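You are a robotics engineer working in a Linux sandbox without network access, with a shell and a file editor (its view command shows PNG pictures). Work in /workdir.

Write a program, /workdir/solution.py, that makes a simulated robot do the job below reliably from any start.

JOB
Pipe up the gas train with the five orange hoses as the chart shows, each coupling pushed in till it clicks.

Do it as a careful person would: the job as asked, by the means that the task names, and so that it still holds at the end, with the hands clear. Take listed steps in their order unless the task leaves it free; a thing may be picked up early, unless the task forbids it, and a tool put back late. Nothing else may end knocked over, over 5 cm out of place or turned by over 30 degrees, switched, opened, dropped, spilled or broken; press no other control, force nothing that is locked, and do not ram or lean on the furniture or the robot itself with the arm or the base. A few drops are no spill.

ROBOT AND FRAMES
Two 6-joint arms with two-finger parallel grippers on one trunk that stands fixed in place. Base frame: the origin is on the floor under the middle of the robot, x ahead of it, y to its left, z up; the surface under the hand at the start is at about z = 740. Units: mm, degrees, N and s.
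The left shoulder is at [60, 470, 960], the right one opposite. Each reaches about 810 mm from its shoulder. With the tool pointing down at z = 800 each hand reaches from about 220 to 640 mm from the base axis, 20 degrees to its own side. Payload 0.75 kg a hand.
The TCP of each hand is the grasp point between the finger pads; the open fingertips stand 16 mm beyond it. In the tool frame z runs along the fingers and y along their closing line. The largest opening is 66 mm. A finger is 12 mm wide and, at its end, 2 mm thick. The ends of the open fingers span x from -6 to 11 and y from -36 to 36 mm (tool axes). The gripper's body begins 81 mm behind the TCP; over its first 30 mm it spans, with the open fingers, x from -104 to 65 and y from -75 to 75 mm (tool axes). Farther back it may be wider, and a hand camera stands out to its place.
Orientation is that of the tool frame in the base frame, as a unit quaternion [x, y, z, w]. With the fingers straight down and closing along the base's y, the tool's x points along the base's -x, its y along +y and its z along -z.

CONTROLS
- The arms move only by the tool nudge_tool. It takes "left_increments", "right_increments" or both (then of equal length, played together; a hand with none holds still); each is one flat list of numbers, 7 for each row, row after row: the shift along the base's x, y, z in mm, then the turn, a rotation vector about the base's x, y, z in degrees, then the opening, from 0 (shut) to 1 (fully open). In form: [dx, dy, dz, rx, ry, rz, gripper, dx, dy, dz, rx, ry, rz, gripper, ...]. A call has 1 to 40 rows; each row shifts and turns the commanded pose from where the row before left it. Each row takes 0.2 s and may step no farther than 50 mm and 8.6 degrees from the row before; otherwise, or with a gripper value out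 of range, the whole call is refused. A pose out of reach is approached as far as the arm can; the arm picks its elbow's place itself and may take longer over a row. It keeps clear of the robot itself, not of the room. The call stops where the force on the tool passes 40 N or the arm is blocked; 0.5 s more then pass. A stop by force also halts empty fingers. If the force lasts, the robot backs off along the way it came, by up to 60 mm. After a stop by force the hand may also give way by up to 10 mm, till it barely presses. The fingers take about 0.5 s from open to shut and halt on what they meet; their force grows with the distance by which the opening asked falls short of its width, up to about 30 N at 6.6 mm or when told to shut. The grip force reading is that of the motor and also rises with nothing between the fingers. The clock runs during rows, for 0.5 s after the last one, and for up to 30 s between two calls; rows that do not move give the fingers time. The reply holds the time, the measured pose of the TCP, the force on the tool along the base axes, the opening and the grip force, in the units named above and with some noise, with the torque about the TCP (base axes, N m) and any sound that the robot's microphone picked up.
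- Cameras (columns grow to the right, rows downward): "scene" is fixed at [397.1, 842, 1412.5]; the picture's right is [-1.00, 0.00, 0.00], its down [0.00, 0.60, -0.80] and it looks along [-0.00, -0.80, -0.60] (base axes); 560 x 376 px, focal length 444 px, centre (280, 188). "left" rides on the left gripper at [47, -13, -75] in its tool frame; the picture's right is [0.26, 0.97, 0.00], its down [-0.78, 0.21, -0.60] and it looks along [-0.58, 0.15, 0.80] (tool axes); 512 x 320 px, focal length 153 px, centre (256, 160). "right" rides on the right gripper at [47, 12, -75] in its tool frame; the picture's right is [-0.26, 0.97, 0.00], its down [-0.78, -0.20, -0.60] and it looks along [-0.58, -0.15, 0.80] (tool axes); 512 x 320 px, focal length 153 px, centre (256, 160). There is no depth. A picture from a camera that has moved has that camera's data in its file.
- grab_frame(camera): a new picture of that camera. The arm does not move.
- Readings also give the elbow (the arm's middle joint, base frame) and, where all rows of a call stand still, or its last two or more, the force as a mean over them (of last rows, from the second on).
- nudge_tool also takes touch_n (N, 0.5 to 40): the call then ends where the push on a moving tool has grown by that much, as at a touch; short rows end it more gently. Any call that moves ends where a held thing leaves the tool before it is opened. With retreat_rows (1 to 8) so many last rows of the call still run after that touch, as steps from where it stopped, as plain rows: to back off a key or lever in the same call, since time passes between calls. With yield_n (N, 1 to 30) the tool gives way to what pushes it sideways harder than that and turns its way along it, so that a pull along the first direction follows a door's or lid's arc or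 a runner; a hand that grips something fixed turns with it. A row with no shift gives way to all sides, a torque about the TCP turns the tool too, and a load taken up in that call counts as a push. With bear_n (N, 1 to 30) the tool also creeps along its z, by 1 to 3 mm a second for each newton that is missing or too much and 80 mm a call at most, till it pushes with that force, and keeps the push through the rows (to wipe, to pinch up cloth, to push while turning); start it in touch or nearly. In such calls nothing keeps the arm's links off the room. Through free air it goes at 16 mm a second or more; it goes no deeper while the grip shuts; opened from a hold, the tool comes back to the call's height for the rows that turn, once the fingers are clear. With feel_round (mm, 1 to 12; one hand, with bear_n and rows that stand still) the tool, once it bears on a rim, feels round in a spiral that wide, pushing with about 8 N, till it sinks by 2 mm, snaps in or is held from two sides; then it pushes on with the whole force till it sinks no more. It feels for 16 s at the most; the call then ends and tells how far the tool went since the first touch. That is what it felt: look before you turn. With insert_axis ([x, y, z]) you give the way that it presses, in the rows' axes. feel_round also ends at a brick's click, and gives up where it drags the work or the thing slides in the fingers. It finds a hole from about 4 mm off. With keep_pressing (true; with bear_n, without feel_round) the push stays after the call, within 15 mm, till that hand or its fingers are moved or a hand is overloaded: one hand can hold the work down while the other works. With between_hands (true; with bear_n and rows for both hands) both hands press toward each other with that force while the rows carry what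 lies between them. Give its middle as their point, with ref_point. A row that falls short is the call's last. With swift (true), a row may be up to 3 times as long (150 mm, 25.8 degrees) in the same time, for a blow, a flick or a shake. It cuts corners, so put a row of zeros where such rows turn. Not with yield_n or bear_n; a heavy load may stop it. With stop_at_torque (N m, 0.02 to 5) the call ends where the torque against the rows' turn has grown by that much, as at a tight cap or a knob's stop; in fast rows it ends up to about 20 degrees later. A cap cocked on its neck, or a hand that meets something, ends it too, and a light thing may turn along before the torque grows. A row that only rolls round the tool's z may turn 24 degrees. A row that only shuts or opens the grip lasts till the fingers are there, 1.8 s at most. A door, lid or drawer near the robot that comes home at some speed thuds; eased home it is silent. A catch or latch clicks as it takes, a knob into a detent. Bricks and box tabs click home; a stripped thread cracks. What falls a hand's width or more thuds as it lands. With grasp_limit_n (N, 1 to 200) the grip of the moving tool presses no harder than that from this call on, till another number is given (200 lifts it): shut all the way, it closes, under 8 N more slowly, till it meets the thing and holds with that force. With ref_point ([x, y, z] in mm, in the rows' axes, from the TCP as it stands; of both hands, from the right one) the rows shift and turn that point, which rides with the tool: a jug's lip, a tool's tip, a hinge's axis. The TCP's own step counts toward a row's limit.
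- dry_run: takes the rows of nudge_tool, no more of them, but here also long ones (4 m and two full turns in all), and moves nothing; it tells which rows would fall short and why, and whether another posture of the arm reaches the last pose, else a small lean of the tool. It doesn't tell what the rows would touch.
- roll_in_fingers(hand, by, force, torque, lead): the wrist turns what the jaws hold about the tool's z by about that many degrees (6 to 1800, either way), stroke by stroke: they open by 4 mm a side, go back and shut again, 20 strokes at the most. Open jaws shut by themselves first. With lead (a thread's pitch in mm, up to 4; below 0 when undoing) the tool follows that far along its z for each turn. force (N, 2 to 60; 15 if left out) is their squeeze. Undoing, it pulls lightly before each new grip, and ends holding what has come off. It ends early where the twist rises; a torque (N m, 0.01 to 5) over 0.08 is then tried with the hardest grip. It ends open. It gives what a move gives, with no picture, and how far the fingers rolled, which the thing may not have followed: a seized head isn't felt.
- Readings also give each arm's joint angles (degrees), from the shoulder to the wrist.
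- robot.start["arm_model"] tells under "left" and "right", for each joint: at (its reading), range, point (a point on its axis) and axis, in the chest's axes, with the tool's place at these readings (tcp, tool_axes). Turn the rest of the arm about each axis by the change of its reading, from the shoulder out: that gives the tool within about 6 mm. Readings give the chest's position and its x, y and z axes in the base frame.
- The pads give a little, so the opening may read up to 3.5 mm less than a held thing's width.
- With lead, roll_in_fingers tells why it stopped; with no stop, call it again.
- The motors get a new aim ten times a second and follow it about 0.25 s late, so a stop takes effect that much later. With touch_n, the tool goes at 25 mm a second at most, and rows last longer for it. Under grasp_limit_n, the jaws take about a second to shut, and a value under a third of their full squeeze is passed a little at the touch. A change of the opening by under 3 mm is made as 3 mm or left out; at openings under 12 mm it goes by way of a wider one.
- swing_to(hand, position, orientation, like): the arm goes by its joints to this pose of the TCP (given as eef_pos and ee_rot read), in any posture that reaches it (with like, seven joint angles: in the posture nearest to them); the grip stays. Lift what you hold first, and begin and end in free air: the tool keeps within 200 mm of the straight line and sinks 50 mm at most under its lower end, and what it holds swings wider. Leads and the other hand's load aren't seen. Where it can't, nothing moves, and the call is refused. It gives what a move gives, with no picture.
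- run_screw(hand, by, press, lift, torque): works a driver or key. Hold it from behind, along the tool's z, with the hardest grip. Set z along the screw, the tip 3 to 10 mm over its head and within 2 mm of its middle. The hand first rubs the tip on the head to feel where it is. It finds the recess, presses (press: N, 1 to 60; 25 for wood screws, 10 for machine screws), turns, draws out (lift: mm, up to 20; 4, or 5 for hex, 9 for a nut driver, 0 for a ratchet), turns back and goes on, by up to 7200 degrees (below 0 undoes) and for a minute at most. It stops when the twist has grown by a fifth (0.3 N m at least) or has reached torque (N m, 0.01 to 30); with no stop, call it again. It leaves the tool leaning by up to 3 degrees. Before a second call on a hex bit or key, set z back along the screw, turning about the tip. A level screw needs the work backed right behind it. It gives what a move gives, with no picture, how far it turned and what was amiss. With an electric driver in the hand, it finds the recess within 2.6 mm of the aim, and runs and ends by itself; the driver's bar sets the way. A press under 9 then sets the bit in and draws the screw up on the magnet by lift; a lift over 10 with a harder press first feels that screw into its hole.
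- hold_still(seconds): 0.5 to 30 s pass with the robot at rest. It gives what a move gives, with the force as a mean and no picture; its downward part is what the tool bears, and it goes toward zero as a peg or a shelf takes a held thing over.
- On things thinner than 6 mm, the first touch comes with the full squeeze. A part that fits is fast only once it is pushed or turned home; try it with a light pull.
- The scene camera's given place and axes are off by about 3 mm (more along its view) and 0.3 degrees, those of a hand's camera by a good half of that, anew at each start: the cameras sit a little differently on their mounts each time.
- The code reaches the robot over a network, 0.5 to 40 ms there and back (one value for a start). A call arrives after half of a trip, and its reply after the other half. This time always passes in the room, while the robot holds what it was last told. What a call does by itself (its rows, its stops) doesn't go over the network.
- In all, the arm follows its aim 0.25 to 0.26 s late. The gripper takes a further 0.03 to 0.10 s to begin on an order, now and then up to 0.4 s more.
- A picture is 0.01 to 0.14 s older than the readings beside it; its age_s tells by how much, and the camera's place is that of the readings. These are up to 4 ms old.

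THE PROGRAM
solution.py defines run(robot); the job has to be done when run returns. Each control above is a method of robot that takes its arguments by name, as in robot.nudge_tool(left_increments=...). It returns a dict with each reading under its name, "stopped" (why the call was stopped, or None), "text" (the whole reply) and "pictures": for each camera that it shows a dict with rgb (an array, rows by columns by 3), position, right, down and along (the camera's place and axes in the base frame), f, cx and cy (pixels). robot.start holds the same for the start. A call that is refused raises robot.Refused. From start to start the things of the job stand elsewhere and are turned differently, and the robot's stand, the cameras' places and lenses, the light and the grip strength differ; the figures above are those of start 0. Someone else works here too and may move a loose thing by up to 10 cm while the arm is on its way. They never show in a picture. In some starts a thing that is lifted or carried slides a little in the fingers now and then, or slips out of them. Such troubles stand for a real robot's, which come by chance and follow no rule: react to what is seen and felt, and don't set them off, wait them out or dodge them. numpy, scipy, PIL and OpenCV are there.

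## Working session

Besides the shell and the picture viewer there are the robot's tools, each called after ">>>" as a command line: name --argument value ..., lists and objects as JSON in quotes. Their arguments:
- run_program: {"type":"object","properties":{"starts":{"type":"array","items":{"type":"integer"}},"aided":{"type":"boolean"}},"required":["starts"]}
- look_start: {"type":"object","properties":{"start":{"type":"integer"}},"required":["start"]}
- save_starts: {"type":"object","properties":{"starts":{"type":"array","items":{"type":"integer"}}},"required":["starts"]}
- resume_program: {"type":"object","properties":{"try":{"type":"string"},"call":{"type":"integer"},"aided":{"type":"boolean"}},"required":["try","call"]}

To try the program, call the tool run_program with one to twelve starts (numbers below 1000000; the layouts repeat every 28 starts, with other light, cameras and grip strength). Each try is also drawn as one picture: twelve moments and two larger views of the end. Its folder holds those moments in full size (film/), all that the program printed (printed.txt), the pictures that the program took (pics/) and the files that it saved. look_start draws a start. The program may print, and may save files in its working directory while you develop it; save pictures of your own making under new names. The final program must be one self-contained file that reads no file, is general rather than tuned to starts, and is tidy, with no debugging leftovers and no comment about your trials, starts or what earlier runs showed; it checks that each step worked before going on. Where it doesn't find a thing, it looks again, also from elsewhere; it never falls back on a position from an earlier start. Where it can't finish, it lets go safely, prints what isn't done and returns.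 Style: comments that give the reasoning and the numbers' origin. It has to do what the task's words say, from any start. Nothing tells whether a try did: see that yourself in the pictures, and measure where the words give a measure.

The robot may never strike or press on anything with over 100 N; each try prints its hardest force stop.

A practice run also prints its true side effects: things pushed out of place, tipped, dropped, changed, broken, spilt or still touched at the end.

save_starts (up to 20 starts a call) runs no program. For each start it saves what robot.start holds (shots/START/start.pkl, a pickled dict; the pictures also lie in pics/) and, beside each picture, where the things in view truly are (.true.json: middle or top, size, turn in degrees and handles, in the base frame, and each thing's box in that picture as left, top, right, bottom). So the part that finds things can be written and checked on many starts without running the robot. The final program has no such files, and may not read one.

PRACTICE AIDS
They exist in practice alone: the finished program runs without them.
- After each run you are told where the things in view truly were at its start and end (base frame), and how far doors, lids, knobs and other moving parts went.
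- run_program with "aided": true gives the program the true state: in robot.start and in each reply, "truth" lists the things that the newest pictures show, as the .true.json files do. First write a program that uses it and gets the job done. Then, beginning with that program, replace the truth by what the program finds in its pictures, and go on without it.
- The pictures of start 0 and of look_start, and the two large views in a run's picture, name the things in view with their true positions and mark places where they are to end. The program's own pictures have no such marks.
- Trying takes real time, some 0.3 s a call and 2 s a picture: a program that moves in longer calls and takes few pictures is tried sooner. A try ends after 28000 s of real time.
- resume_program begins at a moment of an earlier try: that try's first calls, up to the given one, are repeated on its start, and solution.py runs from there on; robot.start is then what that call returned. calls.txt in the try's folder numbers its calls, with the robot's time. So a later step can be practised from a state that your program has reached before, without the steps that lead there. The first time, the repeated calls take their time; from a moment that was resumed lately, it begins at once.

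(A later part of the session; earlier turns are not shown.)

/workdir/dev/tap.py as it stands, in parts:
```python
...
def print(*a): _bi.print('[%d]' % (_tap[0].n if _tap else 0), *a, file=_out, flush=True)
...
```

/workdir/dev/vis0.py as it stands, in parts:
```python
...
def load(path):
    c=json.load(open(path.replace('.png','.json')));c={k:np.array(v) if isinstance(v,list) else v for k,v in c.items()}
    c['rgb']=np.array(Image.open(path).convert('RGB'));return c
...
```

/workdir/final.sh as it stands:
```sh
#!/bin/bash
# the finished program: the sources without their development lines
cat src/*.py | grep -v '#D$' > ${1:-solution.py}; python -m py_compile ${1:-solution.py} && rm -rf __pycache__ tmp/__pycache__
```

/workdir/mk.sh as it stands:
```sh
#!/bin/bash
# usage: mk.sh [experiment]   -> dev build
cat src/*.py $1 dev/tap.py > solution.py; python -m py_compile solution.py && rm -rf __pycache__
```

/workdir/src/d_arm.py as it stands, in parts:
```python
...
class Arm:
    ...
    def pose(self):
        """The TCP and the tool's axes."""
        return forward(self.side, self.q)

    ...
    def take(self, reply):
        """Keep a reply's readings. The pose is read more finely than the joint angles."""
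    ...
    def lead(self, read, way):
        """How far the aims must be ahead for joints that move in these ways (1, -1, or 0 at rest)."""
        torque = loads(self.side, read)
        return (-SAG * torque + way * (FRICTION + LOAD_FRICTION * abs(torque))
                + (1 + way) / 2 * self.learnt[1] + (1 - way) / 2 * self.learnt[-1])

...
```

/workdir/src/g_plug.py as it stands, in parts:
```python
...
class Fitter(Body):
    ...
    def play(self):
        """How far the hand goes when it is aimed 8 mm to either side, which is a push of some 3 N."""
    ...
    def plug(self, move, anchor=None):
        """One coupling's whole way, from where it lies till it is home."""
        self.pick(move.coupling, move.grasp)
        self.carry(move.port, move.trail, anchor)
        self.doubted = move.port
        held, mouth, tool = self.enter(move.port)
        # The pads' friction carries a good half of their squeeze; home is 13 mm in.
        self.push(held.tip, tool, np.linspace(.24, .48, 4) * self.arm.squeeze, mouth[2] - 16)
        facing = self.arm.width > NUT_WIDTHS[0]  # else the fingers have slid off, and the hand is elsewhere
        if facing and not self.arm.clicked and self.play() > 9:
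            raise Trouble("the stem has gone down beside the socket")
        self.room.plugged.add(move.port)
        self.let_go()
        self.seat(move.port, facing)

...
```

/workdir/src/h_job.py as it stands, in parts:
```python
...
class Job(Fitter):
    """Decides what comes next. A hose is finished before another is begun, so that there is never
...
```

```bash
cd /workdir && cat dev/e45.py && cat dev/tap.py && cat src/d_arm.py && cat src/f_job.py
```

```text
def run(robot):
    start = robot.start; robot.start = _pk.load(open('/workdir/shots/0/start.pkl', 'rb'))
    job = Job(robot); robot.start = start
    r = robot.hold_still(seconds=.5)
    for a in job.arms.values(): a.take(r); a.aim = a.read.copy()
    job.calibrate(); job.calibrate = lambda: None
    T = np.array([t['centre'] for l in LOG for t in (l.get('r', {}).get('truth') or []) if t['name'] == 'hose coupling'])
    job.room.plugged = {p for p in PORTS if norm(T - job.room.port(p) - UP * NUT_HALF, axis=1).min() < 9}
    job.home = set(job.room.plugged); job.latched = set(job.home); before = len(job.home)
    print('plugged', sorted(job.home))
    real = job.step
    def step(pairs):
        if len(job.home) >= before + 2 and len(job.home) % 2 == 0: raise KeyboardInterrupt
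        real(pairs)
    job.step = step
    try: job.pipe_up()
    except KeyboardInterrupt: pass
    job.park(); job.scene()
    _bi.print('not done', [p for p in PORTS if p not in job.home])


import pickle as _pk, time as _tm, traceback as _tb, builtins as _bi, copy as _cp
np.set_printoptions(precision=1, suppress=True, linewidth=190, legacy='1.25')
LOG = []; _out = open('out.txt', 'w'); _tap = []; _job = []
def print(*a): _bi.print('[%d]' % (_tap[0].n if _tap else 0), *a, file=_out, flush=True)
def note(tag, **kw): LOG.append(dict(note=tag, **kw))
def _plain(o):
    if isinstance(o, Coupling): return ('Coupling', dict(o.__dict__))
    return o
def snapshot():
    if not _job: return None
    j = _job[0]; skip = ('robot', 'calibration', 'room', 'arms', 'arm')
    return _cp.deepcopy(dict(job={k: _plain(v) for k, v in j.__dict__.items() if k not in skip and not callable(v)}, side=j.arm.side, cal=j.calibration.__dict__,
        room={k: v for k, v in j.room.__dict__.items() if k not in skip}, arms={s: {k: v for k, v in a.__dict__.items() if k not in skip} for s, a in j.arms.items()}))
def restore(robot, S):
    start = robot.start; robot.start = _pk.load(open('/workdir/shots/0/start.pkl', 'rb'))
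    j = Job(robot); robot.start = start
    for k, v in S['job'].items():
        if isinstance(v, tuple) and v[:1] == ('Coupling',): c = Coupling(UP, UP); c.__dict__.update(v[1]); v = c
        setattr(j, k, v)
    j.calibration.__dict__.update(S['cal']); j.room.__dict__.update(S['room'])
    for s, a in j.arms.items(): a.__dict__.update(S['arms'][s])
    j.arm = j.arms[S['side']]
    return j
def resumed(robot, run, n):
    L = _pk.load(open('/workdir/runs/%s/log.pkl' % run, 'rb')); robot.n = n
    return restore(robot, [l for l in L if l.get('n') == n + 1][0]['before'])
class Tap:
    def __init__(s, robot):
        s._r = robot; s.start = robot.start; s.Refused = robot.Refused; s.n = 0; s.truth = robot.start.get('truth'); _tap.append(s); s.time = 0
    def __getattr__(s, name):
        f = getattr(s._r, name)
        def call(**kw):
            t = _tm.time(); before = snapshot()
            try: r = f(**kw)
            except s.Refused as e: print('REFUSED', name, e); raise
            s.n += 1
            keep = {k: v for k, v in r.items() if k != 'pictures'}
            if r.get('pictures'):
                keep['pictures'] = {c: {**{k: v for k, v in p.items() if k != 'rgb'}, 'png': cv2.imencode('.png', p['rgb'])[1]} for c, p in r['pictures'].items()}
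                s.truth = r.get('truth')
            s.time = r.get('time', s.time)
            LOG.append(dict(call=name, kw=kw, r=keep, n=s.n, real=_tm.time() - t, before=before)); s.last = r
            return r
        return call
def _truth(self, tag, c):
    T = [t for t in (_tap[0].truth or []) if t['name'] == 'hose coupling']
    if T:
        t = min(T, key=lambda t: norm(t['centre'] - c.centre))
        print('      true', tag, t['centre'], 'seen-true', c.centre - t['centre'], 'tilt true', t['tilt'], 'seen %.0f' % (np.arccos(abs(c.axis[2])) / DEG))
Body.truth = _truth
_init = Job.__init__
def _hook(self, robot): _init(self, robot); _job[:] = [self]
Job.__init__ = _hook
_run = run
def run(robot):
    t = _tm.time(); tap = Tap(robot)
    try: _run(tap)
    except Exception: print(_tb.format_exc()); _bi.print(_tb.format_exc()[-300:])
    finally:
        _pk.dump(LOG, open('log.pkl', 'wb')); _bi.print('real %.0f s, %d calls' % (_tm.time() - t, tap.n))


# ---------------------------------------------------------------- arm control

# The joints' servo stiffness in N m per radian, from pressing on a fixed thing.
STIFFNESS = np.array([100., 150., 160., 25., 60., 10.])
# How far an aim has to lead a joint: against the load (per N m), and against friction, which
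# has a fixed part and one that grows with the load. Fitted to the readings of free moves.
SAG = np.array([0, .145, .15, 1., .5, 0]) * DEG
FRICTION = np.array([.2, .05, 0, .17, .15, .25]) * DEG
LOAD_FRICTION = np.array([0, .09, .11, 0, 0, 0]) * DEG
OPENING = 66.
RESISTED = 20.  # a force reading above this is more than the joints' friction (15 N or so)
STRAIGHT = 8 * DEG  # with the wrist straighter than this, the robot may lose track of rows


def loads(side, q):
    """The torque of the arm's weight on each joint in N m, taking the links as four point masses."""
    elbow, wrist, _, tool, axes = chain(side, q)
    pivots = np.array([SHOULDER[side], SHOULDER[side], elbow, wrist, wrist, wrist])
    masses = [(.8, (SHOULDER[side] + elbow) / 2, 2), (.7, (elbow + wrist) / 2, 3), (.3, wrist, 4),
              (.75, wrist + tool[:, 2] * 80, 6)]
    return sum(9.8e-3 * kg * (np.cross(UP, at - pivots) * axes).sum(1) * (np.arange(6) < joints)
               for kg, at, joints in masses)


class Arm:
    """One arm, steered in joint space. q is in true angles; read and aim are in the motors' angles."""

    def __init__(self, robot, side, calibration):
        self.robot, self.side, self.calibration, self.grip = robot, side, calibration, 1.
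        self.learnt = {1: np.zeros(6), -1: np.zeros(6)}  # further lead needed, by the way a joint moves
        self.heard, self.descending = "", np.zeros(6)
        self.take(robot.start)
        self.aim = self.read.copy()

    @property
    def q(self):
        return self.read + self.calibration.offsets(self.side)

    @property
    def clicked(self):
        return "snap" in self.heard or "click" in self.heard

    def pose(self):
        """The TCP and the tool's axes."""
        return forward(self.side, self.q)

    def at(self, point):
        """Where a point given in tool axes is."""
        tcp, tool = self.pose()
        return tcp + tool @ point

    def take(self, reply):
        """Keep a reply's readings. The pose is read more finely than the joint angles."""
        side, self.stopped = self.side, reply.get("stopped")
        q = np.array(reply[side + "_joint angles"])[[0, 1, 3, 4, 5, 6]] * DEG * JOINT_SIGN[side]
        tool = Rotation.from_quat(reply[side + "_ee_rot"]).as_matrix()
        self.read = follow(side, q, np.array(reply[side + "_eef_pos"]), tool, 30.)
        self.width, self.squeeze = reply[side + "_grip_width"], reply[side + "_finger_force"]
        self.force = np.array(reply.get(side + "_mean force", reply[side + "_ft_force"]))
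        self.heard += " ".join(row for row in reply.get("text", "").splitlines() if row.startswith("heard"))

    def swing(self, aim):
        """Go to an aim by the robot's own joint move. This also makes the commanded pose known exactly."""
        tcp, tool = forward(self.side, aim)
        like = np.insert(aim * JOINT_SIGN[self.side] / DEG, 2, 0)
        self.take(self.robot.swing_to(hand=self.side, position=tcp.tolist(), like=like.tolist(),
                                      orientation=Rotation.from_matrix(tool).as_quat().tolist()))
        self.aim = self.read.copy() if self.stopped else aim
        return not self.stopped

    def settle(self):
        """Rows are steps from the commanded pose, so once that is in doubt it has to be set anew."""
        stopped, self.aim = self.stopped, self.read.copy()
        with suppress(self.robot.Refused):  # close to the stand; the readings will do till the next time
            self.swing(self.read + self.lead(self.read, 0))
        self.stopped = stopped

    def send(self, aims, grip=None, rest=1, pace=35., lag=30., **options):
        """Play joint aims as rows of at most pace mm, then rest. False if the call was stopped or fell
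        short, or if the hand ends over lag mm off: rows that the arm cannot follow end a call silently."""
        self.grip = self.grip if grip is None else grip
        corners = np.array([self.aim, *aims])
        dense = np.vstack([corners[:1]] + [np.linspace(a, b, 3 + int(abs(b - a).max() / DEG))[1:]
                                           for a, b in zip(corners, corners[1:])])
        tcp, tool = forward(self.side, dense)
        # A row may turn the tool by 8.6 degrees; 7 leaves a margin, and no joint is asked for over 9.
        effort = np.max([norm(np.diff(tcp, axis=0), axis=1) / pace, abs(np.diff(dense, axis=0)).max(1) / (9 * DEG),
                         norm(turn_of(tool[1:] @ tool[:-1].transpose(0, 2, 1)), axis=1) / (7 * DEG)], 0)
        effort = np.r_[0, np.cumsum(effort + 1e-6)]
        marks = np.r_[np.linspace(0, effort[-1], int(effort[-1]) + 2), [effort[-1]] * rest]
        steps = np.stack([np.interp(marks, effort, joint) for joint in dense.T], 1)
        tcp, tool = forward(self.side, steps)
        rows = np.c_[np.diff(tcp, axis=0), turn_of(tool[1:] @ tool[:-1].transpose(0, 2, 1)) / DEG,
                     np.full(len(steps) - 1, self.grip)]
        for first in range(0, len(rows), 40):
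            part = rows[first:first + 40]
            reply = self.robot.nudge_tool(**{self.side + "_increments": part.ravel().tolist()}, **options)
            self.take(reply)
            self.aim = steps[first + len(part)]
            due, due_tool = forward(self.side, self.aim - self.lead(self.read, 0))
            at, at_tool = forward(self.side, self.read)
            behind = norm(due - at) + 100 * norm(turn_of(due_tool @ at_tool.T))
            if self.stopped or "now the measured" in reply["text"] or "short by" in reply["text"] or behind > lag:
                print("STOP", self.side, self.stopped, [r for r in reply["text"].splitlines() if "stop" in r or "short by" in r], due - at) #D
                self.stopped = self.stopped or norm(self.force) > RESISTED
                self.settle()
                return False
        return True

    def fingers(self, grip):
        """Open or shut, and give the fingers time."""
        return self.send([self.aim], grip, rest=3)

    def lead(self, read, way):
        """How far the aims must be ahead for joints that move in these ways (1, -1, or 0 at rest)."""
        torque = loads(self.side, read)
        return (-SAG * torque + way * (FRICTION + LOAD_FRICTION * abs(torque))
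                + (1 + way) / 2 * self.learnt[1] + (1 - way) / 2 * self.learnt[-1])

    def go(self, path, learn=.6, **options):
        """Follow a joint path, leading each joint by its lag, and learn the lags from the result."""
        kept, way, last, turned = self.aim - self.read, np.zeros(6), self.read, self.read
        aims = []
        for q in path - self.calibration.offsets(self.side):
            now = np.where(abs(q - last) * LEVER > .15, np.sign(q - last), 0)
            turned = np.where((now != 0) & (now != way), last, turned)
            way, last = np.where(now != 0, now, way), np.where(now != 0, q, last)
            aims.append(last + np.where(way != 0, self.lead(last, way), kept))
        while aims:  # by rows, but past a straight wrist by short joint moves
            bend = np.array([self.aim, *aims])[:, 4]
            straight = (np.minimum(bend[1:], bend[:-1]) < STRAIGHT) & (np.maximum(bend[1:], bend[:-1]) > -STRAIGHT)
            count = min(np.argmax(np.r_[straight != straight[0], True]), 5 if straight[0] else len(aims))
            if not (self.swing(aims[count - 1]) if straight[0] else self.send(aims[:count], **options)):
                return False
            aims = aims[count:]
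        if straight[0] and not self.send([self.aim], **options):
            return False
        moved = (self.read - turned) * way * LEVER > .25
        for s, learnt in self.learnt.items():
            learnt += learn * (way == s) * np.where(moved, last - self.read, s * .15 * DEG)
            np.clip(learnt, -.8 * DEG, .8 * DEG, out=learnt)
        return True

    def move(self, goal, tool=None, point=np.zeros(3), within=None, **options):
        """Take a point of the tool straight to the goal; with within, correct till it is that near."""
        tool, miss = self.pose()[1] if tool is None else tool, np.inf
        for _ in range(4 if within else 1):
            learnt = {way: lead.copy() for way, lead in self.learnt.items()}
            if not self.go(line(self.side, self.q, goal, tool, point), **options):
                return False
            miss, before = norm(self.at(point) - goal), miss
            if miss > max(before - .3, 3):  # something is in the way, which teaches nothing about the joints
                self.learnt = learnt
                break
            if within and miss < within:
                break
        return True

    def poise(self, goal, tool, point):
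        """Bring a point to the goal from above, each joint arriving the way it turns in a descent.
        Friction then holds them all back alike, so that this repeats well and lower() goes straight."""
        for _ in range(3):
            q, above = [follow(self.side, self.q, goal + UP * rise, tool, 3., point) for rise in (0, 4)]
            back = np.sign(above - q + .02 * DEG) * .25 * DEG  # the waist stands still, so it may go either way
            if not self.go(np.array([above + back, q]), learn=.9, pace=8.):
                return False
            if norm((self.at(point) - goal)[:2]) < .5:
                break
        self.descending = self.aim - self.read
        return True

    def lower(self, goal, tool, point, push=0., **options):
        """After poise(): aim a point at the goal, and so far past it that the soft joints push down."""
        q = follow(self.side, self.q, goal, tool, 3., point)
        torque = jacobian(self.side, q, goal)[2] * -push / 1000
        aim = q - self.calibration.offsets(self.side) + self.descending + torque / STIFFNESS
        return self.send([aim], **{"pace": 4., "rest": 2, "lag": np.inf, **options})


# ---------------------------------------------------------------- moving and looking

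class Trouble(Exception):
    """A step did not work; the job looks again and goes on from what it sees."""


class Body:
    """Both arms and the cameras. One arm works at a time, while the other waits at its side."""

    def __init__(self, robot):
        self.robot, self.calibration = robot, Calibration(robot.start)
        self.room = Room(self.calibration)
        self.arms = {side: Arm(robot, side, self.calibration) for side in SHOULDER}
        self.arm = self.arms["right"]

    def picture(self, arm):
        """A hand's view, placed by its joints alone."""
        view = View(self.robot.grab_frame(camera=arm.side)["pictures"][arm.side])
        self.calibration.adopt(view, arm.side, arm.read, arm.width)
        return view

    def look(self):
        """The working hand's view, lined up with the rack where that shows."""
        view = self.picture(self.arm)
        view.pinned = self.calibration.update(view, self.room.plugged)
        note("view", eye=view.eye, axes=view.axes, pinned=view.pinned, clear=view.clear > .5, rack=self.calibration.rack(), q=self.arm.q) #D
        return view

    def scene(self):
        """The fixed camera's view, lined up with the rack."""
        view = View(self.robot.grab_frame(camera="scene")["pictures"]["scene"])
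        origin, axes = self.calibration.rack()
        doubt = np.diag([6] * 3 + [.3 * DEG] * 3)**2  # its own 3 mm and 0.3 degrees, and the arms' few mm
        x = fit_edges([view], RackModel(self.room.plugged), origin, axes, view.eye, doubt,
                      [(9, 4), (6, 2.5), (4, 1.5), (3, .8)])[0]
        view.eye, view.axes = view.eye - x[:3], turn(-x[3:]) @ view.axes
        note("view", eye=view.eye, axes=view.axes, pinned=True, clear=view.clear > .5, rack=self.calibration.rack()) #D
        return view

    def travel(self, goal, held=None, extra=None, **options):
        """Take the working arm to these joint angles, round what is in the way."""
        arm = self.arm
        width = max(arm.width, options.get("grip", 0) * OPENING)
        for _ in range(3):
            routes = (self.room.route(arm.side, arm.q, goal, width, held, extra, mind_hose)
                      for mind_hose in (True, True, False))  # at worst a hanging hose may be brushed aside
            path = next((path for path in routes if path is not None), None)
            if path is None:
                raise Trouble("there is no clear way")
            if arm.go(path, **options):
                return
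            if arm.stopped:  # else the arm has only fallen behind its rows, and may go on from there
                break
        raise Trouble("the arm was stopped on its way")

    def posture(self, side, tcp, azimuth, pitch):
        """Joint angles that put the empty hand there (angles in degrees), or None."""
        options = [q for q in inverse(side, np.array(tcp, float), pointing(azimuth * DEG, pitch * DEG))
                   if self.room.clearance(side, q, OPENING, travelling=True) > 8]
        return min(options, key=lambda q: abs(q - self.arms[side].q).sum() + abs(q[3]), default=None)

    def park(self):
        """Take the working arm up and to its own side, out of the other's way."""
        s = OUTWARD[self.arm.side]
        for place in ([310, s * 400, 1070], [260, s * 430, 1130]):
            q = self.posture(self.arm.side, place, -s * 30, 20)
            if q is not None:
                return self.travel(q, grip=1., pace=45.)

    def use(self, side):
        """Make this the working arm."""
        if side != self.arm.side:
            self.park()
            self.arm = self.arms[side]
        return self.arm

    def looks_from(self, stations, sides=None):
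        """A view from each station (place, azimuth, pitch) that an arm can get to."""
        views = []
        for station in stations:
            for side in sides or sorted(self.arms, key=lambda side: side != self.arm.side):
                q = self.posture(side, *station)
                if q is not None:
                    self.use(side)
                    self.travel(q, grip=1., pace=45.)
                    views.append(self.look())
                    break
        return views

    def close_up(self, point):
        """Up to two near views of a point, from sides at least 50 degrees apart."""
        views, taken = [], []
        for azimuth in sorted(range(-90, 91, 15), key=lambda a: abs(abs(a) - 30) + self.room.random.uniform(0, 10)):
            if len(views) < 2 and all(abs(azimuth - other) >= 50 for other in taken):
                for distance, pitch in ((90, 50), (110, 35), (130, 15)):
                    place = point - pointing(azimuth * DEG, pitch * DEG)[:, 2] * distance
                    new = self.looks_from([(place, azimuth, pitch)])
                    if new:
                        views, taken = views + new, taken + [azimuth]
                        break
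        return views

    def calibrate(self):
        """Find the rack, then look at it from varied postures till both arms know where they are."""
        for height, pitch in ((1080, 22), (1130, 10), (1040, 35)):
            views = []
            for side in sorted(self.arms, key=lambda side: -OUTWARD[side] * self.arms[side].pose()[0][1]):
                arm, s = self.arms[side], OUTWARD[side]
                options = inverse(side, np.array([320, s * 230, height]), pointing(-s * 15 * DEG, pitch * DEG))
                arm.swing(min(options, key=lambda q: abs(q - arm.read).sum()))
                views.append(self.picture(arm))
            scene = View(self.robot.grab_frame(camera="scene")["pictures"]["scene"])
            self.calibration.begin(*find_rack(views + [scene]))
            if all([self.calibration.update(view) for view in views]):
                break
            print("rack not found", self.calibration.rack(), [v.fit for v in views]) #D
        else:
            raise Trouble("the rack was not found")
        for side, s in OUTWARD.items():
            x, y = self.calibration.rack()[0][:2]
            views = self.looks_from([([x - 150, y + s * 290, 980], -s * 40, 30), ([x - 90, s * 170, 935], s * 10, 55),
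                                     ([x - 170, s * 110, 1010], s * 15, 22)], [side])
            print("rack", self.calibration.rack()[0], [np.round(v.fit, 2).tolist() for v in views]) #D
            if sum(view.pinned for view in views) < 2:
                raise Trouble("the rack does not show as expected")
```

```bash
cd /workdir && ls runs | tail -30 && d=$(ls -d runs/037_start69964*) && sed -n 85,110p $d/calls.txt | cut -c1-220 && cat $d/printed.txt | head -40 | cut -c1-200
```

```text
042_start15
042_start16
042_start18
042_start19
042_start2
042_start23
042_start25
042_start7
043_start11
043_start13
043_start15
043_start18
043_start20
043_start23
043_start25
043_start38
044_start10
044_start15
044_start38
044_start59986
044_start66
045_start10
045_start38
045_start66
046_start10
047_start66
048_start69964
049_start69964
050_start57996
051_start64975
85 122.4 s nudge_tool
86 124.3 s nudge_tool
87 125.8 s nudge_tool
88 127.9 s nudge_tool
89 130.1 s nudge_tool
90 131.8 s nudge_tool
91 133.7 s nudge_tool
92 136.0 s nudge_tool
93 138.3 s nudge_tool
94 140.0 s nudge_tool
95 141.3 s nudge_tool
96 143.2 s nudge_tool
97 144.7 s nudge_tool
98 146.2 s nudge_tool
99 147.7 s nudge_tool
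100 149.2 s nudge_tool
101 150.7 s nudge_tool
102 152.1 s nudge_tool
103 152.1 s grab_frame
104 153.5 s nudge_tool
105 158.1 s nudge_tool
106 159.4 s nudge_tool
107 159.4 s grab_frame
108 160.8 s nudge_tool
109 163.3 s nudge_tool
110 164.6 s nudge_tool
Looking again: the coupling does not stand in its socket
Looking again: the fingers have only the nut's edge
Looking again: the hose's loose end is not seen within reach
Looking again: the hose's loose end is not seen within reach
Looking again: the hose's loose end is not seen within reach
Looking again: the hose's loose end is not seen within reach
Looking again: the hose's loose end is not seen within reach
Looking again: the hose's loose end is not seen within reach
Looking again: the hose's loose end is not seen within reach
Looking again: the hose's loose end is not seen within reach
Not done: WASHER OUT
```

```bash
cd /workdir && cat > dev/e46.py <<'EOF'

def run(robot):
    start = robot.start; robot.start = _pk.load(open('/workdir/shots/0/start.pkl', 'rb'))
    job = Job(robot); robot.start = start
    r = robot.hold_still(seconds=.5)
    for a in job.arms.values(): a.take(r); a.aim = a.read + a.lead(a.read, 0)
    job.arm = min(job.arms.values(), key=lambda a: a.width); job.arm.grip = 0.
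    _bi.print(job.arm.side, job.arm.width, job.arm.pose()[0])
    robot.grab_frame(camera=job.arm.side)
    _bi.print('play', job.play(), job.arm.width)
    robot.grab_frame(camera=job.arm.side)
EOF
./mk.sh dev/e46.py
```

```text
(no output)
```

>>> resume_program --try "037_start69964" --call 100

```text
start 69964: the program ran to its end; ended at 154 s after 6 calls; force stops 0; side effects: gas hose2 a is still touched; picture: runs/052_start69964/film.png
truly, at the start (base frame, mm): gas hose middle [296.0, 197.0, 744.0]; hose coupling middle [303.0, 378.0, 747.0], turned -2.0 degrees; hose coupling middle [287.0, 16.0, 747.0], turned 178.0 degrees; gas hose middle [350.0, -87.0, 750.0]; hose coupling middle [275.0, 79.0, 752.0], turned 25.0 degrees; hose coupling middle [421.0, -254.0, 748.0], turned -157.0 degrees; gas hose middle [486.0, 29.0, 744.0]; hose coupling middle [475.0, 210.0, 747.0], turned 3.0 degrees; hose coupling middle [493.0, -152.0, 747.0], turned -178.0 degrees; gas hose middle [382.0, -152.0, 744.0]; hose coupling middle [393.0, 29.0, 747.0], turned -2.0 degrees; hose coupling middle [363.0, -333.0, 747.0], turned 175.0 degrees; gas hose middle [348.0, 52.0, 744.0]; hose coupling middle [408.0, 224.0, 747.0], turned -18.0 degrees; hose coupling middle [286.0, -118.0, 747.0], turned 163.0 degrees; hose chart middle [745.0, 37.0, 913.0], turned -86.0 degrees
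truly, at the end (base frame, mm): gas hose middle [296.0, 197.0, 744.0]; hose coupling middle [303.0, 378.0, 747.0], turned -2.0 degrees; hose coupling middle [287.0, 16.0, 747.0], turned 178.0 degrees; gas hose middle [350.0, -87.0, 750.0]; hose coupling middle [276.0, 79.0, 752.0], turned 25.0 degrees; hose coupling middle [421.0, -254.0, 748.0], turned -157.0 degrees; gas hose middle [551.0, 82.0, 882.0]; hose coupling middle [541.0, 207.0, 874.0], turned 21.0 degrees; hose coupling middle [507.0, -25.0, 762.0], turned 160.0 degrees; gas hose middle [381.0, -152.0, 744.0]; hose coupling middle [392.0, 29.0, 747.0], turned -3.0 degrees; hose coupling middle [363.0, -333.0, 747.0], turned 175.0 degrees; gas hose middle [348.0, 52.0, 744.0]; hose coupling middle [408.0, 224.0, 747.0], turned -18.0 degrees; hose coupling middle [286.0, -118.0, 747.0], turned 163.0 degrees; hose chart middle [745.0, 37.0, 913.0], turned -86.0 degrees
left 12.8 [543.7 213.6 892.7]
play 10.871413078605656 12.8
real 6 s, 6 calls
```

```bash
cd /workdir && sed -i 's/if facing and not self.arm.clicked and self.play() > 9:/if facing and not self.arm.clicked and self.play() > 6:  # under 2 mm in the bore, over 10 mm out of it/' src/g_plug.py && grep -n "self.play()" src/g_plug.py && ./final.sh tmp/f.py && python tmp/lint.py tmp/f.py | grep -v 'no doc'; ./mk.sh; python -c "
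b=99988
print([b+l+28*j*37 for j,l in enumerate([8,10,15,26,20,10,8,15,26,2,5,12])])"
```

```text
290:        if facing and not self.arm.clicked and self.play() > 6:  # under 2 mm in the bore, over 10 mm out of it
prints: [2139, 2136, 1914, 2123]
[99996, 101034, 102075, 103122, 104152, 105178, 106212, 107255, 108302, 109314, 110353, 111396]
```

>>> run_program --starts '[99996,101034,102075,103122,104152,105178,106212,107255,108302,109314,110353,111396]'

```text
start 99996: the program ran to its end; ended at 967 s after 679 calls; force stops 0; side effects: none; picture: runs/053_start99996/film.png
truly, at the start (base frame, mm): gas hose middle [320.0, -60.0, 744.0]; hose coupling middle [334.0, 121.0, 747.0], turned -4.0 degrees; hose coupling middle [302.0, -241.0, 747.0], turned 174.0 degrees; gas hose middle [385.0, -101.0, 748.0]; hose coupling middle [481.0, 52.0, 755.0], turned -36.0 degrees; hose coupling middle [311.0, -265.0, 747.0], turned 164.0 degrees; gas hose middle [490.0, -9.0, 755.0]; hose coupling middle [363.0, 120.0, 747.0], turned 43.0 degrees; hose coupling middle [617.0, -136.0, 751.0], turned -134.0 degrees; gas hose middle [359.0, -203.0, 748.0]; hose coupling middle [273.0, -44.0, 748.0], turned 30.0 degrees; hose coupling middle [434.0, -368.0, 747.0], turned -156.0 degrees; gas hose middle [462.0, 79.0, 744.0]; hose coupling middle [483.0, 260.0, 747.0], turned -7.0 degrees; hose coupling middle [439.0, -101.0, 747.0], turned 173.0 degrees
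truly, at the end (base frame, mm): gas hose middle [556.0, -336.0, 971.0]; hose coupling middle [555.0, -262.0, 877.0], turned 50.0 degrees; hose coupling middle [554.0, -400.0, 877.0], turned 54.0 degrees; gas hose middle [557.0, 95.0, 960.0]; hose coupling middle [555.0, 197.0, 877.0], turned 117.0 degrees; hose coupling middle [555.0, -10.0, 877.0], turned 130.0 degrees; gas hose middle [560.0, -35.0, 964.0]; hose coupling middle [555.0, 60.0, 877.0], turned 50.0 degrees; hose coupling middle [555.0, -126.0, 877.0], turned 51.0 degrees; gas hose middle [545.0, -267.0, 964.0]; hose coupling middle [555.0, -355.0, 877.0], turned 177.0 degrees; hose coupling middle [554.0, -170.0, 877.0], turned -57.0 degrees; gas hose middle [555.0, 26.0, 968.0]; hose coupling middle [555.0, 104.0, 877.0], turned 116.0 degrees; hose coupling middle [555.0, -55.0, 877.0], turned 120.0 degrees; sealing ring middle [335.0, 470.0, 746.0], turned -90.0 degrees
real 1079 s, 679 calls

start 101034: the program ran to its end; ended at 1293 s after 868 calls; force stops 1, the hardest at 40 N; side effects: none; picture: runs/053_start101034/film.png
truly, at the start (base frame, mm): gas hose middle [251.0, 101.0, 744.0]; hose coupling middle [278.0, 281.0, 747.0], turned -9.0 degrees; hose coupling middle [221.0, -78.0, 747.0], turned 171.0 degrees; gas hose middle [374.0, 5.0, 745.0]; hose coupling middle [356.0, 186.0, 747.0], turned 4.0 degrees; hose coupling middle [397.0, -175.0, 751.0], turned -171.0 degrees; gas hose middle [411.0, 30.0, 751.0]; hose coupling middle [438.0, 209.0, 748.0], turned -14.0 degrees; hose coupling middle [372.0, -146.0, 748.0], turned 176.0 degrees; gas hose middle [387.0, -135.0, 747.0]; hose coupling middle [429.0, 41.0, 748.0], turned -16.0 degrees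; hose coupling middle [339.0, -310.0, 747.0], turned 163.0 degrees; gas hose middle [408.0, 73.0, 746.0]; hose coupling middle [391.0, 252.0, 748.0], turned 9.0 degrees; hose coupling middle [407.0, -108.0, 748.0], turned -179.0 degrees; hose chart middle [678.0, -73.0, 913.0], turned -99.0 degrees
truly, at the end (base frame, mm): gas hose middle [505.0, -164.0, 965.0]; hose coupling middle [505.0, -70.0, 877.0], turned 54.0 degrees; hose coupling middle [505.0, -255.0, 877.0], turned -7.0 degrees; gas hose middle [499.0, 191.0, 960.0]; hose coupling middle [505.0, 90.0, 877.0], turned 46.0 degrees; hose coupling middle [505.0, 297.0, 877.0], turned -4.0 degrees; gas hose middle [500.0, 126.0, 968.0]; hose coupling middle [504.0, 205.0, 877.0], turned -3.0 degrees; hose coupling middle [505.0, 45.0, 877.0], turned -94.0 degrees; gas hose middle [480.0, -200.0, 931.0]; hose coupling middle [505.0, -299.0, 877.0], turned 62.0 degrees; hose coupling middle [506.0, -163.0, 877.0], turned 126.0 degrees; gas hose middle [493.0, 64.0, 962.0]; hose coupling middle [505.0, -25.0, 877.0], turned -133.0 degrees; hose coupling middle [504.0, 161.0, 877.0], turned -109.0 degrees; yellow tray middle [350.0, -555.0, 757.0], turned -90.0 degrees
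real 1457 s, 868 calls

start 102075: the program ran to its end; ended at 1122 s after 751 calls; force stops 0; side effects: none; picture: runs/053_start102075/film.png
truly, at the start (base frame, mm): gas hose middle [316.0, 297.0, 744.0]; hose coupling middle [351.0, 475.0, 747.0], turned -12.0 degrees; hose coupling middle [277.0, 119.0, 747.0], turned 168.0 degrees; gas hose middle [327.0, -68.0, 744.0]; hose coupling middle [319.0, 113.0, 747.0], turned 2.0 degrees; hose coupling middle [332.0, -250.0, 747.0], turned -178.0 degrees; gas hose middle [388.0, 243.0, 744.0]; hose coupling middle [400.0, 424.0, 747.0], turned -4.0 degrees; hose coupling middle [373.0, 62.0, 747.0], turned 176.0 degrees; gas hose middle [460.0, 63.0, 747.0]; hose coupling middle [463.0, 245.0, 748.0], turned 0.0 degrees; hose coupling middle [449.0, -118.0, 747.0], turned 176.0 degrees; gas hose middle [473.0, 183.0, 744.0]; hose coupling middle [501.0, 362.0, 747.0], turned -9.0 degrees; hose coupling middle [443.0, 3.0, 747.0], turned 171.0 degrees
truly, at the end (base frame, mm): gas hose middle [559.0, 172.0, 968.0]; hose coupling middle [555.0, 255.0, 877.0], turned 52.0 degrees; hose coupling middle [555.0, 95.0, 877.0], turned 22.0 degrees; gas hose middle [546.0, -174.0, 970.0]; hose coupling middle [554.0, -249.0, 877.0], turned 129.0 degrees; hose coupling middle [556.0, -113.0, 877.0], turned 134.0 degrees; gas hose middle [551.0, -115.0, 964.0]; hose coupling middle [555.0, -20.0, 877.0], turned 57.0 degrees; hose coupling middle [555.0, -206.0, 877.0], turned -8.0 degrees; gas hose middle [555.0, 120.0, 964.0]; hose coupling middle [555.0, 211.0, 877.0], turned 123.0 degrees; hose coupling middle [555.0, 25.0, 877.0], turned 111.0 degrees; gas hose middle [550.0,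 244.0, 960.0]; hose coupling middle [554.0, 347.0, 877.0], turned -170.0 degrees; hose coupling middle [555.0, 140.0, 877.0], turned 101.0 degrees; yellow tray middle [400.0, -505.0, 757.0], turned -90.0 degrees
real 1234 s, 751 calls

start 103122: the program ran to its end; ended at 891 s after 606 calls; force stops 0; side effects: none; picture: runs/053_start103122/film.png
truly, at the start (base frame, mm): gas hose middle [267.0, 59.0, 744.0]; hose coupling middle [259.0, 240.0, 747.0], turned 2.0 degrees; hose coupling middle [272.0, -122.0, 747.0], turned -178.0 degrees; gas hose middle [329.0, -123.0, 744.0]; hose coupling middle [311.0, 58.0, 747.0], turned 5.0 degrees; hose coupling middle [344.0, -304.0, 747.0], turned -175.0 degrees; gas hose middle [559.0, 29.0, 825.0]; hose coupling middle [429.0, -29.0, 758.0], turned -86.0 degrees; hose coupling middle [690.0, 96.0, 761.0], turned 139.0 degrees; gas hose middle [440.0, -51.0, 769.0]; hose coupling middle [447.0, 127.0, 750.0], turned -29.0 degrees; hose coupling middle [434.0, -230.0, 749.0], turned -166.0 degrees; gas hose middle [430.0, -53.0, 765.0]; hose coupling middle [497.0, 112.0, 749.0], turned -46.0 degrees; hose coupling middle [377.0, -225.0, 748.0], turned 179.0 degrees
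truly, at the end (base frame, mm): gas hose middle [560.0, 77.0, 969.0]; hose coupling middle [555.0, 155.0, 877.0], turned 115.0 degrees; hose coupling middle [555.0, -4.0, 877.0], turned 121.0 degrees; gas hose middle [555.0, 142.0, 961.0]; hose coupling middle [555.0, 247.0, 877.0], turned 48.0 degrees; hose coupling middle [555.0, 40.0, 877.0], turned 34.0 degrees; gas hose middle [546.0, 13.0, 963.0]; hose coupling middle [555.0, 110.0, 877.0], turned 177.0 degrees; hose coupling middle [555.0, -75.0, 877.0], turned -39.0 degrees; gas hose middle [559.0, -278.0, 970.0]; hose coupling middle [555.0, -212.0, 877.0], turned 90.0 degrees; hose coupling middle [555.0, -350.0, 877.0], turned -161.0 degrees; gas hose middle [542.0, -207.0, 961.0]; hose coupling middle [555.0, -305.0, 877.0], turned 39.0 degrees; hose coupling middle [555.0, -120.0, 877.0], turned -179.0 degrees; sealing ring middle [335.0, 520.0, 746.0], turned -90.0 degrees
real 957 s, 606 calls

start 104152: the program ran to its end; ended at 813 s after 562 calls; force stops 0; side effects: none; picture: runs/053_start104152/film.png
truly, at the start (base frame, mm): gas hose middle [296.0, 197.0, 744.0]; hose coupling middle [303.0, 378.0, 747.0], turned -2.0 degrees; hose coupling middle [287.0, 15.0, 747.0], turned 178.0 degrees; gas hose middle [350.0, -87.0, 750.0]; hose coupling middle [276.0, 78.0, 752.0], turned 25.0 degrees; hose coupling middle [421.0, -255.0, 748.0], turned -157.0 degrees; gas hose middle [486.0, 29.0, 744.0]; hose coupling middle [475.0, 210.0, 747.0], turned 3.0 degrees; hose coupling middle [493.0, -153.0, 747.0], turned -178.0 degrees; gas hose middle [381.0, -152.0, 744.0]; hose coupling middle [393.0, 29.0, 747.0], turned -2.0 degrees; hose coupling middle [363.0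, -333.0, 747.0], turned 175.0 degrees; gas hose middle [348.0, 52.0, 744.0]; hose coupling middle [408.0, 224.0, 747.0], turned -18.0 degrees; hose coupling middle [286.0, -119.0, 747.0], turned 163.0 degrees; hose chart middle [745.0, 37.0, 913.0], turned -86.0 degrees
truly, at the end (base frame, mm): gas hose middle [554.0, 192.0, 961.0]; hose coupling middle [555.0, 297.0, 877.0], turned 51.0 degrees; hose coupling middle [555.0, 90.0, 877.0], turned 36.0 degrees; gas hose middle [544.0, -156.0, 962.0]; hose coupling middle [554.0, -256.0, 877.0], turned 161.0 degrees; hose coupling middle [556.0, -70.0, 877.0], turned 73.0 degrees; gas hose middle [552.0, 121.0, 968.0]; hose coupling middle [555.0, 205.0, 877.0], turned 23.0 degrees; hose coupling middle [555.0, 45.0, 877.0], turned 79.0 degrees; gas hose middle [541.0, -220.0, 967.0]; hose coupling middle [555.0, -299.0, 877.0], turned 105.0 degrees; hose coupling middle [556.0, -163.0, 877.0], turned 135.0 degrees; gas hose middle [561.0, 69.0, 964.0]; hose coupling middle [555.0, 160.0, 877.0], turned 121.0 degrees; hose coupling middle [555.0, -25.0, 877.0], turned 129.0 degrees; sealing ring middle [335.0, 570.0, 746.0], turned -90.0 degrees
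real 909 s, 562 calls

start 105178: the program ran to its end; ended at 863 s after 599 calls; force stops 0; side effects: none; picture: runs/053_start105178/film.png
truly, at the start (base frame, mm): gas hose middle [251.0, 101.0, 744.0]; hose coupling middle [278.0, 281.0, 747.0], turned -9.0 degrees; hose coupling middle [221.0, -78.0, 747.0], turned 171.0 degrees; gas hose middle [374.0, 5.0, 745.0]; hose coupling middle [356.0, 186.0, 747.0], turned 4.0 degrees; hose coupling middle [397.0, -175.0, 751.0], turned -171.0 degrees; gas hose middle [411.0, 30.0, 751.0]; hose coupling middle [438.0, 209.0, 748.0], turned -14.0 degrees; hose coupling middle [372.0, -146.0, 748.0], turned 176.0 degrees; gas hose middle [387.0, -135.0, 747.0]; hose coupling middle [429.0, 41.0, 748.0], turned -16.0 degrees; hose coupling middle [339.0, -310.0, 747.0], turned 163.0 degrees; gas hose middle [408.0, 73.0, 746.0]; hose coupling middle [391.0, 252.0, 748.0], turned 9.0 degrees; hose coupling middle [407.0, -108.0, 748.0], turned -179.0 degrees; hose chart middle [678.0, -73.0, 913.0], turned -99.0 degrees
truly, at the end (base frame, mm): gas hose middle [516.0, 123.0, 967.0]; hose coupling middle [505.0, 205.0, 877.0], turned 51.0 degrees; hose coupling middle [505.0, 45.0, 877.0], turned 81.0 degrees; gas hose middle [506.0, -165.0, 965.0]; hose coupling middle [505.0, -69.0, 877.0], turned 48.0 degrees; hose coupling middle [505.0, -255.0, 877.0], turned 56.0 degrees; gas hose middle [503.0, 69.0, 964.0]; hose coupling middle [504.0, 161.0, 877.0], turned 60.0 degrees; hose coupling middle [505.0, -25.0, 877.0], turned -141.0 degrees; gas hose middle [504.0, -229.0, 971.0]; hose coupling middle [505.0, -162.0, 877.0], turned 151.0 degrees; hose coupling middle [505.0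, -300.0, 877.0], turned 132.0 degrees; gas hose middle [503.0, 175.0, 927.0]; hose coupling middle [505.0, 90.0, 877.0], turned 60.0 degrees; hose coupling middle [505.0, 297.0, 877.0], turned 122.0 degrees; yellow tray middle [350.0, -557.0, 757.0], turned -89.0 degrees
real 1045 s, 599 calls

start 106212: the program ran to its end; ended at 1267 s after 879 calls; force stops 6, the hardest at 61 N; side effects: none; picture: runs/053_start106212/film.png
truly, at the start (base frame, mm): gas hose middle [320.0, -60.0, 744.0]; hose coupling middle [334.0, 121.0, 747.0], turned -4.0 degrees; hose coupling middle [302.0, -241.0, 747.0], turned 174.0 degrees; gas hose middle [385.0, -101.0, 748.0]; hose coupling middle [481.0, 52.0, 755.0], turned -36.0 degrees; hose coupling middle [311.0, -265.0, 747.0], turned 164.0 degrees; gas hose middle [490.0, -9.0, 755.0]; hose coupling middle [363.0, 120.0, 747.0], turned 43.0 degrees; hose coupling middle [617.0, -136.0, 751.0], turned -134.0 degrees; gas hose middle [359.0, -203.0, 748.0]; hose coupling middle [273.0, -44.0, 748.0], turned 30.0 degrees; hose coupling middle [434.0, -368.0, 747.0], turned -156.0 degrees; gas hose middle [462.0, 79.0, 744.0]; hose coupling middle [483.0, 260.0, 747.0], turned -7.0 degrees; hose coupling middle [439.0, -101.0, 747.0], turned 173.0 degrees; hose chart middle [780.0, 22.0, 913.0], turned -82.0 degrees
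truly, at the end (base frame, mm): gas hose middle [559.0, 95.0, 960.0]; hose coupling middle [555.0, 197.0, 877.0], turned -163.0 degrees; hose coupling middle [555.0, -10.0, 877.0], turned 99.0 degrees; gas hose middle [545.0, -260.0, 963.0]; hose coupling middle [555.0, -356.0, 877.0], turned 52.0 degrees; hose coupling middle [555.0, -170.0, 877.0], turned -147.0 degrees; gas hose middle [555.0, 18.0, 968.0]; hose coupling middle [555.0, 105.0, 877.0], turned 54.0 degrees; hose coupling middle [555.0, -55.0, 877.0], turned 79.0 degrees; gas hose middle [558.0, -329.0, 971.0]; hose coupling middle [555.0, -262.0, 877.0], turned 118.0 degrees; hose coupling middle [555.0, -400.0, 877.0], turned 140.0 degrees; gas hose middle [557.0, -30.0, 965.0]; hose coupling middle [555.0, 61.0, 878.0], turned 124.0 degrees; hose coupling middle [555.0, -125.0, 877.0], turned 134.0 degrees; sealing ring middle [335.0, 470.0, 746.0], turned -90.0 degrees
real 1288 s, 879 calls

start 107255: the program ran to its end; ended at 871 s after 605 calls; force stops 0; side effects: none; picture: runs/053_start107255/film.png
truly, at the start (base frame, mm): gas hose middle [316.0, 297.0, 744.0]; hose coupling middle [351.0, 475.0, 747.0], turned -12.0 degrees; hose coupling middle [277.0, 119.0, 747.0], turned 168.0 degrees; gas hose middle [327.0, -68.0, 744.0]; hose coupling middle [319.0, 113.0, 747.0], turned 2.0 degrees; hose coupling middle [332.0, -250.0, 747.0], turned -178.0 degrees; gas hose middle [388.0, 243.0, 744.0]; hose coupling middle [400.0, 424.0, 747.0], turned -4.0 degrees; hose coupling middle [373.0, 62.0, 747.0], turned 176.0 degrees; gas hose middle [460.0, 63.0, 747.0]; hose coupling middle [463.0, 245.0, 748.0], turned 0.0 degrees; hose coupling middle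 [449.0, -118.0, 747.0], turned 176.0 degrees; gas hose middle [473.0, 183.0, 744.0]; hose coupling middle [501.0, 362.0, 747.0], turned -9.0 degrees; hose coupling middle [443.0, 3.0, 747.0], turned 171.0 degrees; hose chart middle [757.0, -46.0, 913.0], turned -107.0 degrees
truly, at the end (base frame, mm): gas hose middle [554.0, 241.0, 960.0]; hose coupling middle [555.0, 347.0, 877.0], turned 50.0 degrees; hose coupling middle [555.0, 140.0, 877.0], turned 3.0 degrees; gas hose middle [541.0, -172.0, 968.0]; hose coupling middle [554.0, -249.0, 877.0], turned 114.0 degrees; hose coupling middle [556.0, -113.0, 878.0], turned 133.0 degrees; gas hose middle [552.0, 183.0, 968.0]; hose coupling middle [555.0, 96.0, 877.0], turned 105.0 degrees; hose coupling middle [555.0, 254.0, 877.0], turned 135.0 degrees; gas hose middle [548.0, 119.0, 964.0]; hose coupling middle [554.0, 211.0, 877.0], turned 153.0 degrees; hose coupling middle [555.0, 25.0, 877.0], turned 129.0 degrees; gas hose middle [537.0, -101.0, 956.0]; hose coupling middle [554.0, -206.0, 877.0], turned 117.0 degrees; hose coupling middle [555.0, -20.0, 877.0], turned 85.0 degrees; yellow tray middle [400.0, -505.0, 757.0], turned -90.0 degrees
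real 969 s, 605 calls

start 108302: the program ran to its end; ended at 938 s after 635 calls; force stops 0; side effects: none; picture: runs/053_start108302/film.png
truly, at the start (base frame, mm): gas hose middle [267.0, 59.0, 744.0]; hose coupling middle [259.0, 240.0, 747.0], turned 2.0 degrees; hose coupling middle [272.0, -122.0, 747.0], turned -178.0 degrees; gas hose middle [329.0, -123.0, 744.0]; hose coupling middle [311.0, 58.0, 747.0], turned 5.0 degrees; hose coupling middle [344.0, -304.0, 747.0], turned -175.0 degrees; gas hose middle [559.0, 29.0, 825.0]; hose coupling middle [429.0, -29.0, 758.0], turned -86.0 degrees; hose coupling middle [690.0, 96.0, 761.0], turned 139.0 degrees; gas hose middle [440.0, -51.0, 769.0]; hose coupling middle [447.0, 127.0, 750.0], turned -29.0 degrees; hose coupling middle [434.0, -230.0, 749.0], turned -166.0 degrees; gas hose middle [430.0, -53.0, 765.0]; hose coupling middle [497.0, 112.0, 749.0], turned -46.0 degrees; hose coupling middle [377.0, -225.0, 748.0], turned 179.0 degrees
truly, at the end (base frame, mm): gas hose middle [564.0, 77.0, 968.0]; hose coupling middle [555.0, 155.0, 877.0], turned 108.0 degrees; hose coupling middle [555.0, -4.0, 877.0], turned 118.0 degrees; gas hose middle [550.0, -284.0, 970.0]; hose coupling middle [555.0, -212.0, 877.0], turned 61.0 degrees; hose coupling middle [555.0, -350.0, 877.0], turned 14.0 degrees; gas hose middle [556.0, 20.0, 964.0]; hose coupling middle [555.0, -75.0, 877.0], turned -13.0 degrees; hose coupling middle [555.0, 111.0, 877.0], turned -124.0 degrees; gas hose middle [555.0, -214.0, 965.0]; hose coupling middle [555.0, -305.0, 877.0], turned -10.0 degrees; hose coupling middle [555.0, -120.0, 877.0], turned -147.0 degrees; gas hose middle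 [550.0, 145.0, 960.0]; hose coupling middle [555.0, 248.0, 877.0], turned 130.0 degrees; hose coupling middle [555.0, 40.0, 877.0], turned 110.0 degrees; yellow tray middle [400.0, -605.0, 757.0], turned -90.0 degrees
real 1011 s, 635 calls

start 109314: the program ran to its end; ended at 792 s after 546 calls; force stops 0; side effects: none; picture: runs/053_start109314/film.png
truly, at the start (base frame, mm): gas hose middle [289.0, 203.0, 744.0]; hose coupling middle [277.0, 384.0, 747.0], turned 3.0 degrees; hose coupling middle [298.0, 21.0, 747.0], turned -177.0 degrees; gas hose middle [318.0, 6.0, 744.0]; hose coupling middle [313.0, 188.0, 747.0], turned 1.0 degrees; hose coupling middle [320.0, -175.0, 747.0], turned -179.0 degrees; gas hose middle [371.0, 207.0, 744.0]; hose coupling middle [394.0, 387.0, 747.0], turned -8.0 degrees; hose coupling middle [346.0, 27.0, 747.0], turned 172.0 degrees; gas hose middle [426.0, 0.0, 745.0]; hose coupling middle [472.0, 176.0, 747.0], turned -17.0 degrees; hose coupling middle [392.0, -178.0, 747.0], turned 173.0 degrees; gas hose middle [451.0, 143.0, 744.0]; hose coupling middle [407.0, 319.0, 747.0], turned 13.0 degrees; hose coupling middle [491.0, -34.0, 747.0], turned -167.0 degrees
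truly, at the end (base frame, mm): gas hose middle [558.0, 172.0, 969.0]; hose coupling middle [555.0, 255.0, 877.0], turned 51.0 degrees; hose coupling middle [555.0, 96.0, 877.0], turned 6.0 degrees; gas hose middle [546.0, -174.0, 970.0]; hose coupling middle [554.0, -249.0, 877.0], turned 112.0 degrees; hose coupling middle [555.0, -113.0, 877.0], turned 136.0 degrees; gas hose middle [555.0, 241.0, 961.0]; hose coupling middle [555.0, 347.0, 877.0], turned 46.0 degrees; hose coupling middle [554.0, 140.0, 877.0], turned 14.0 degrees; gas hose middle [553.0, 119.0, 964.0]; hose coupling middle [555.0, 210.0, 877.0], turned 108.0 degrees; hose coupling middle [555.0, 24.0, 877.0], turned 159.0 degrees; gas hose middle [551.0, -115.0, 964.0]; hose coupling middle [555.0, -20.0, 877.0], turned 80.0 degrees; hose coupling middle [554.0, -206.0, 877.0], turned -9.0 degrees; yellow tray middle [400.0, -505.0, 757.0], turned -90.0 degrees
real 913 s, 546 calls

start 110353: the program ran to its end; ended at 906 s after 628 calls; force stops 0; side effects: none; picture: runs/053_start110353/film.png
truly, at the start (base frame, mm): gas hose middle [263.0, 46.0, 744.0]; hose coupling middle [261.0, 227.0, 747.0], turned 0.0 degrees; hose coupling middle [262.0, -136.0, 747.0], turned -180.0 degrees; gas hose middle [435.0, -112.0, 744.0]; hose coupling middle [439.0, 69.0, 747.0], turned -4.0 degrees; hose coupling middle [439.0, -294.0, 747.0], turned -176.0 degrees; gas hose middle [437.0, -71.0, 748.0]; hose coupling middle [365.0, 96.0, 747.0], turned 23.0 degrees; hose coupling middle [500.0, -242.0, 747.0], turned -162.0 degrees; gas hose middle [368.0, -105.0, 744.0]; hose coupling middle [333.0, 74.0, 747.0], turned 11.0 degrees; hose coupling middle [400.0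, -283.0, 747.0], turned -169.0 degrees; gas hose middle [445.0, 101.0, 744.0]; hose coupling middle [392.0, 274.0, 747.0], turned 17.0 degrees; hose coupling middle [495.0, -74.0, 747.0], turned -163.0 degrees
truly, at the end (base frame, mm): gas hose middle [560.0, 146.0, 960.0]; hose coupling middle [555.0, 247.0, 877.0], turned 156.0 degrees; hose coupling middle [555.0, 40.0, 877.0], turned 128.0 degrees; gas hose middle [549.0, -280.0, 971.0]; hose coupling middle [554.0, -213.0, 877.0], turned 99.0 degrees; hose coupling middle [555.0, -350.0, 878.0], turned 141.0 degrees; gas hose middle [553.0, 15.0, 964.0]; hose coupling middle [555.0, 111.0, 877.0], turned 21.0 degrees; hose coupling middle [554.0, -76.0, 877.0], turned 124.0 degrees; gas hose middle [551.0, -207.0, 964.0]; hose coupling middle [555.0, -305.0, 877.0], turned 93.0 degrees; hose coupling middle [555.0, -120.0, 877.0], turned 133.0 degrees; gas hose middle [557.0, 72.0, 968.0]; hose coupling middle [555.0, 155.0, 877.0], turned 60.0 degrees; hose coupling middle [555.0, -5.0, 877.0], turned 51.0 degrees; sealing ring middle [335.0, 520.0, 746.0], turned -90.0 degrees
real 987 s, 628 calls

start 111396: the program ran to its end; ended at 1083 s after 743 calls; force stops 0; side effects: none; picture: runs/053_start111396/film.png
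truly, at the start (base frame, mm): gas hose middle [337.0, 163.0, 744.0]; hose coupling middle [401.0, 332.0, 747.0], turned -21.0 degrees; hose coupling middle [270.0, -6.0, 747.0], turned 159.0 degrees; gas hose middle [314.0, -215.0, 744.0]; hose coupling middle [323.0, -34.0, 749.0], turned -1.0 degrees; hose coupling middle [293.0, -395.0, 747.0], turned 173.0 degrees; gas hose middle [339.0, 30.0, 744.0]; hose coupling middle [399.0, 201.0, 747.0], turned -18.0 degrees; hose coupling middle [276.0, -140.0, 747.0], turned 161.0 degrees; gas hose middle [336.0, -119.0, 752.0]; hose coupling middle [289.0, 55.0, 755.0], turned 20.0 degrees; hose coupling middle [353.0, -298.0, 747.0], turned -179.0 degrees; gas hose middle [456.0, 84.0, 744.0]; hose coupling middle [435.0, 264.0, 747.0], turned 6.0 degrees; hose coupling middle [473.0, -97.0, 747.0], turned -174.0 degrees; hose chart middle [742.0, 45.0, 913.0], turned -93.0 degrees
truly, at the end (base frame, mm): gas hose middle [549.0, 150.0, 957.0]; hose coupling middle [555.0, 40.0, 877.0], turned 72.0 degrees; hose coupling middle [555.0, 247.0, 877.0], turned 138.0 degrees; gas hose middle [554.0, -279.0, 971.0]; hose coupling middle [555.0, -212.0, 877.0], turned 163.0 degrees; hose coupling middle [555.0, -350.0, 877.0], turned 129.0 degrees; gas hose middle [553.0, 19.0, 964.0]; hose coupling middle [554.0, 111.0, 877.0], turned 120.0 degrees; hose coupling middle [555.0, -76.0, 877.0], turned 99.0 degrees; gas hose middle [544.0, -208.0, 963.0]; hose coupling middle [555.0, -306.0, 877.0], turned 111.0 degrees; hose coupling middle [555.0, -120.0, 877.0], turned 140.0 degrees; gas hose middle [557.0, 72.0, 968.0]; hose coupling middle [555.0, 155.0, 877.0], turned 52.0 degrees; hose coupling middle [555.0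, -5.0, 877.0], turned 43.0 degrees; sealing ring middle [335.0, 520.0, 746.0], turned -90.0 degrees
real 1194 s, 743 calls
```

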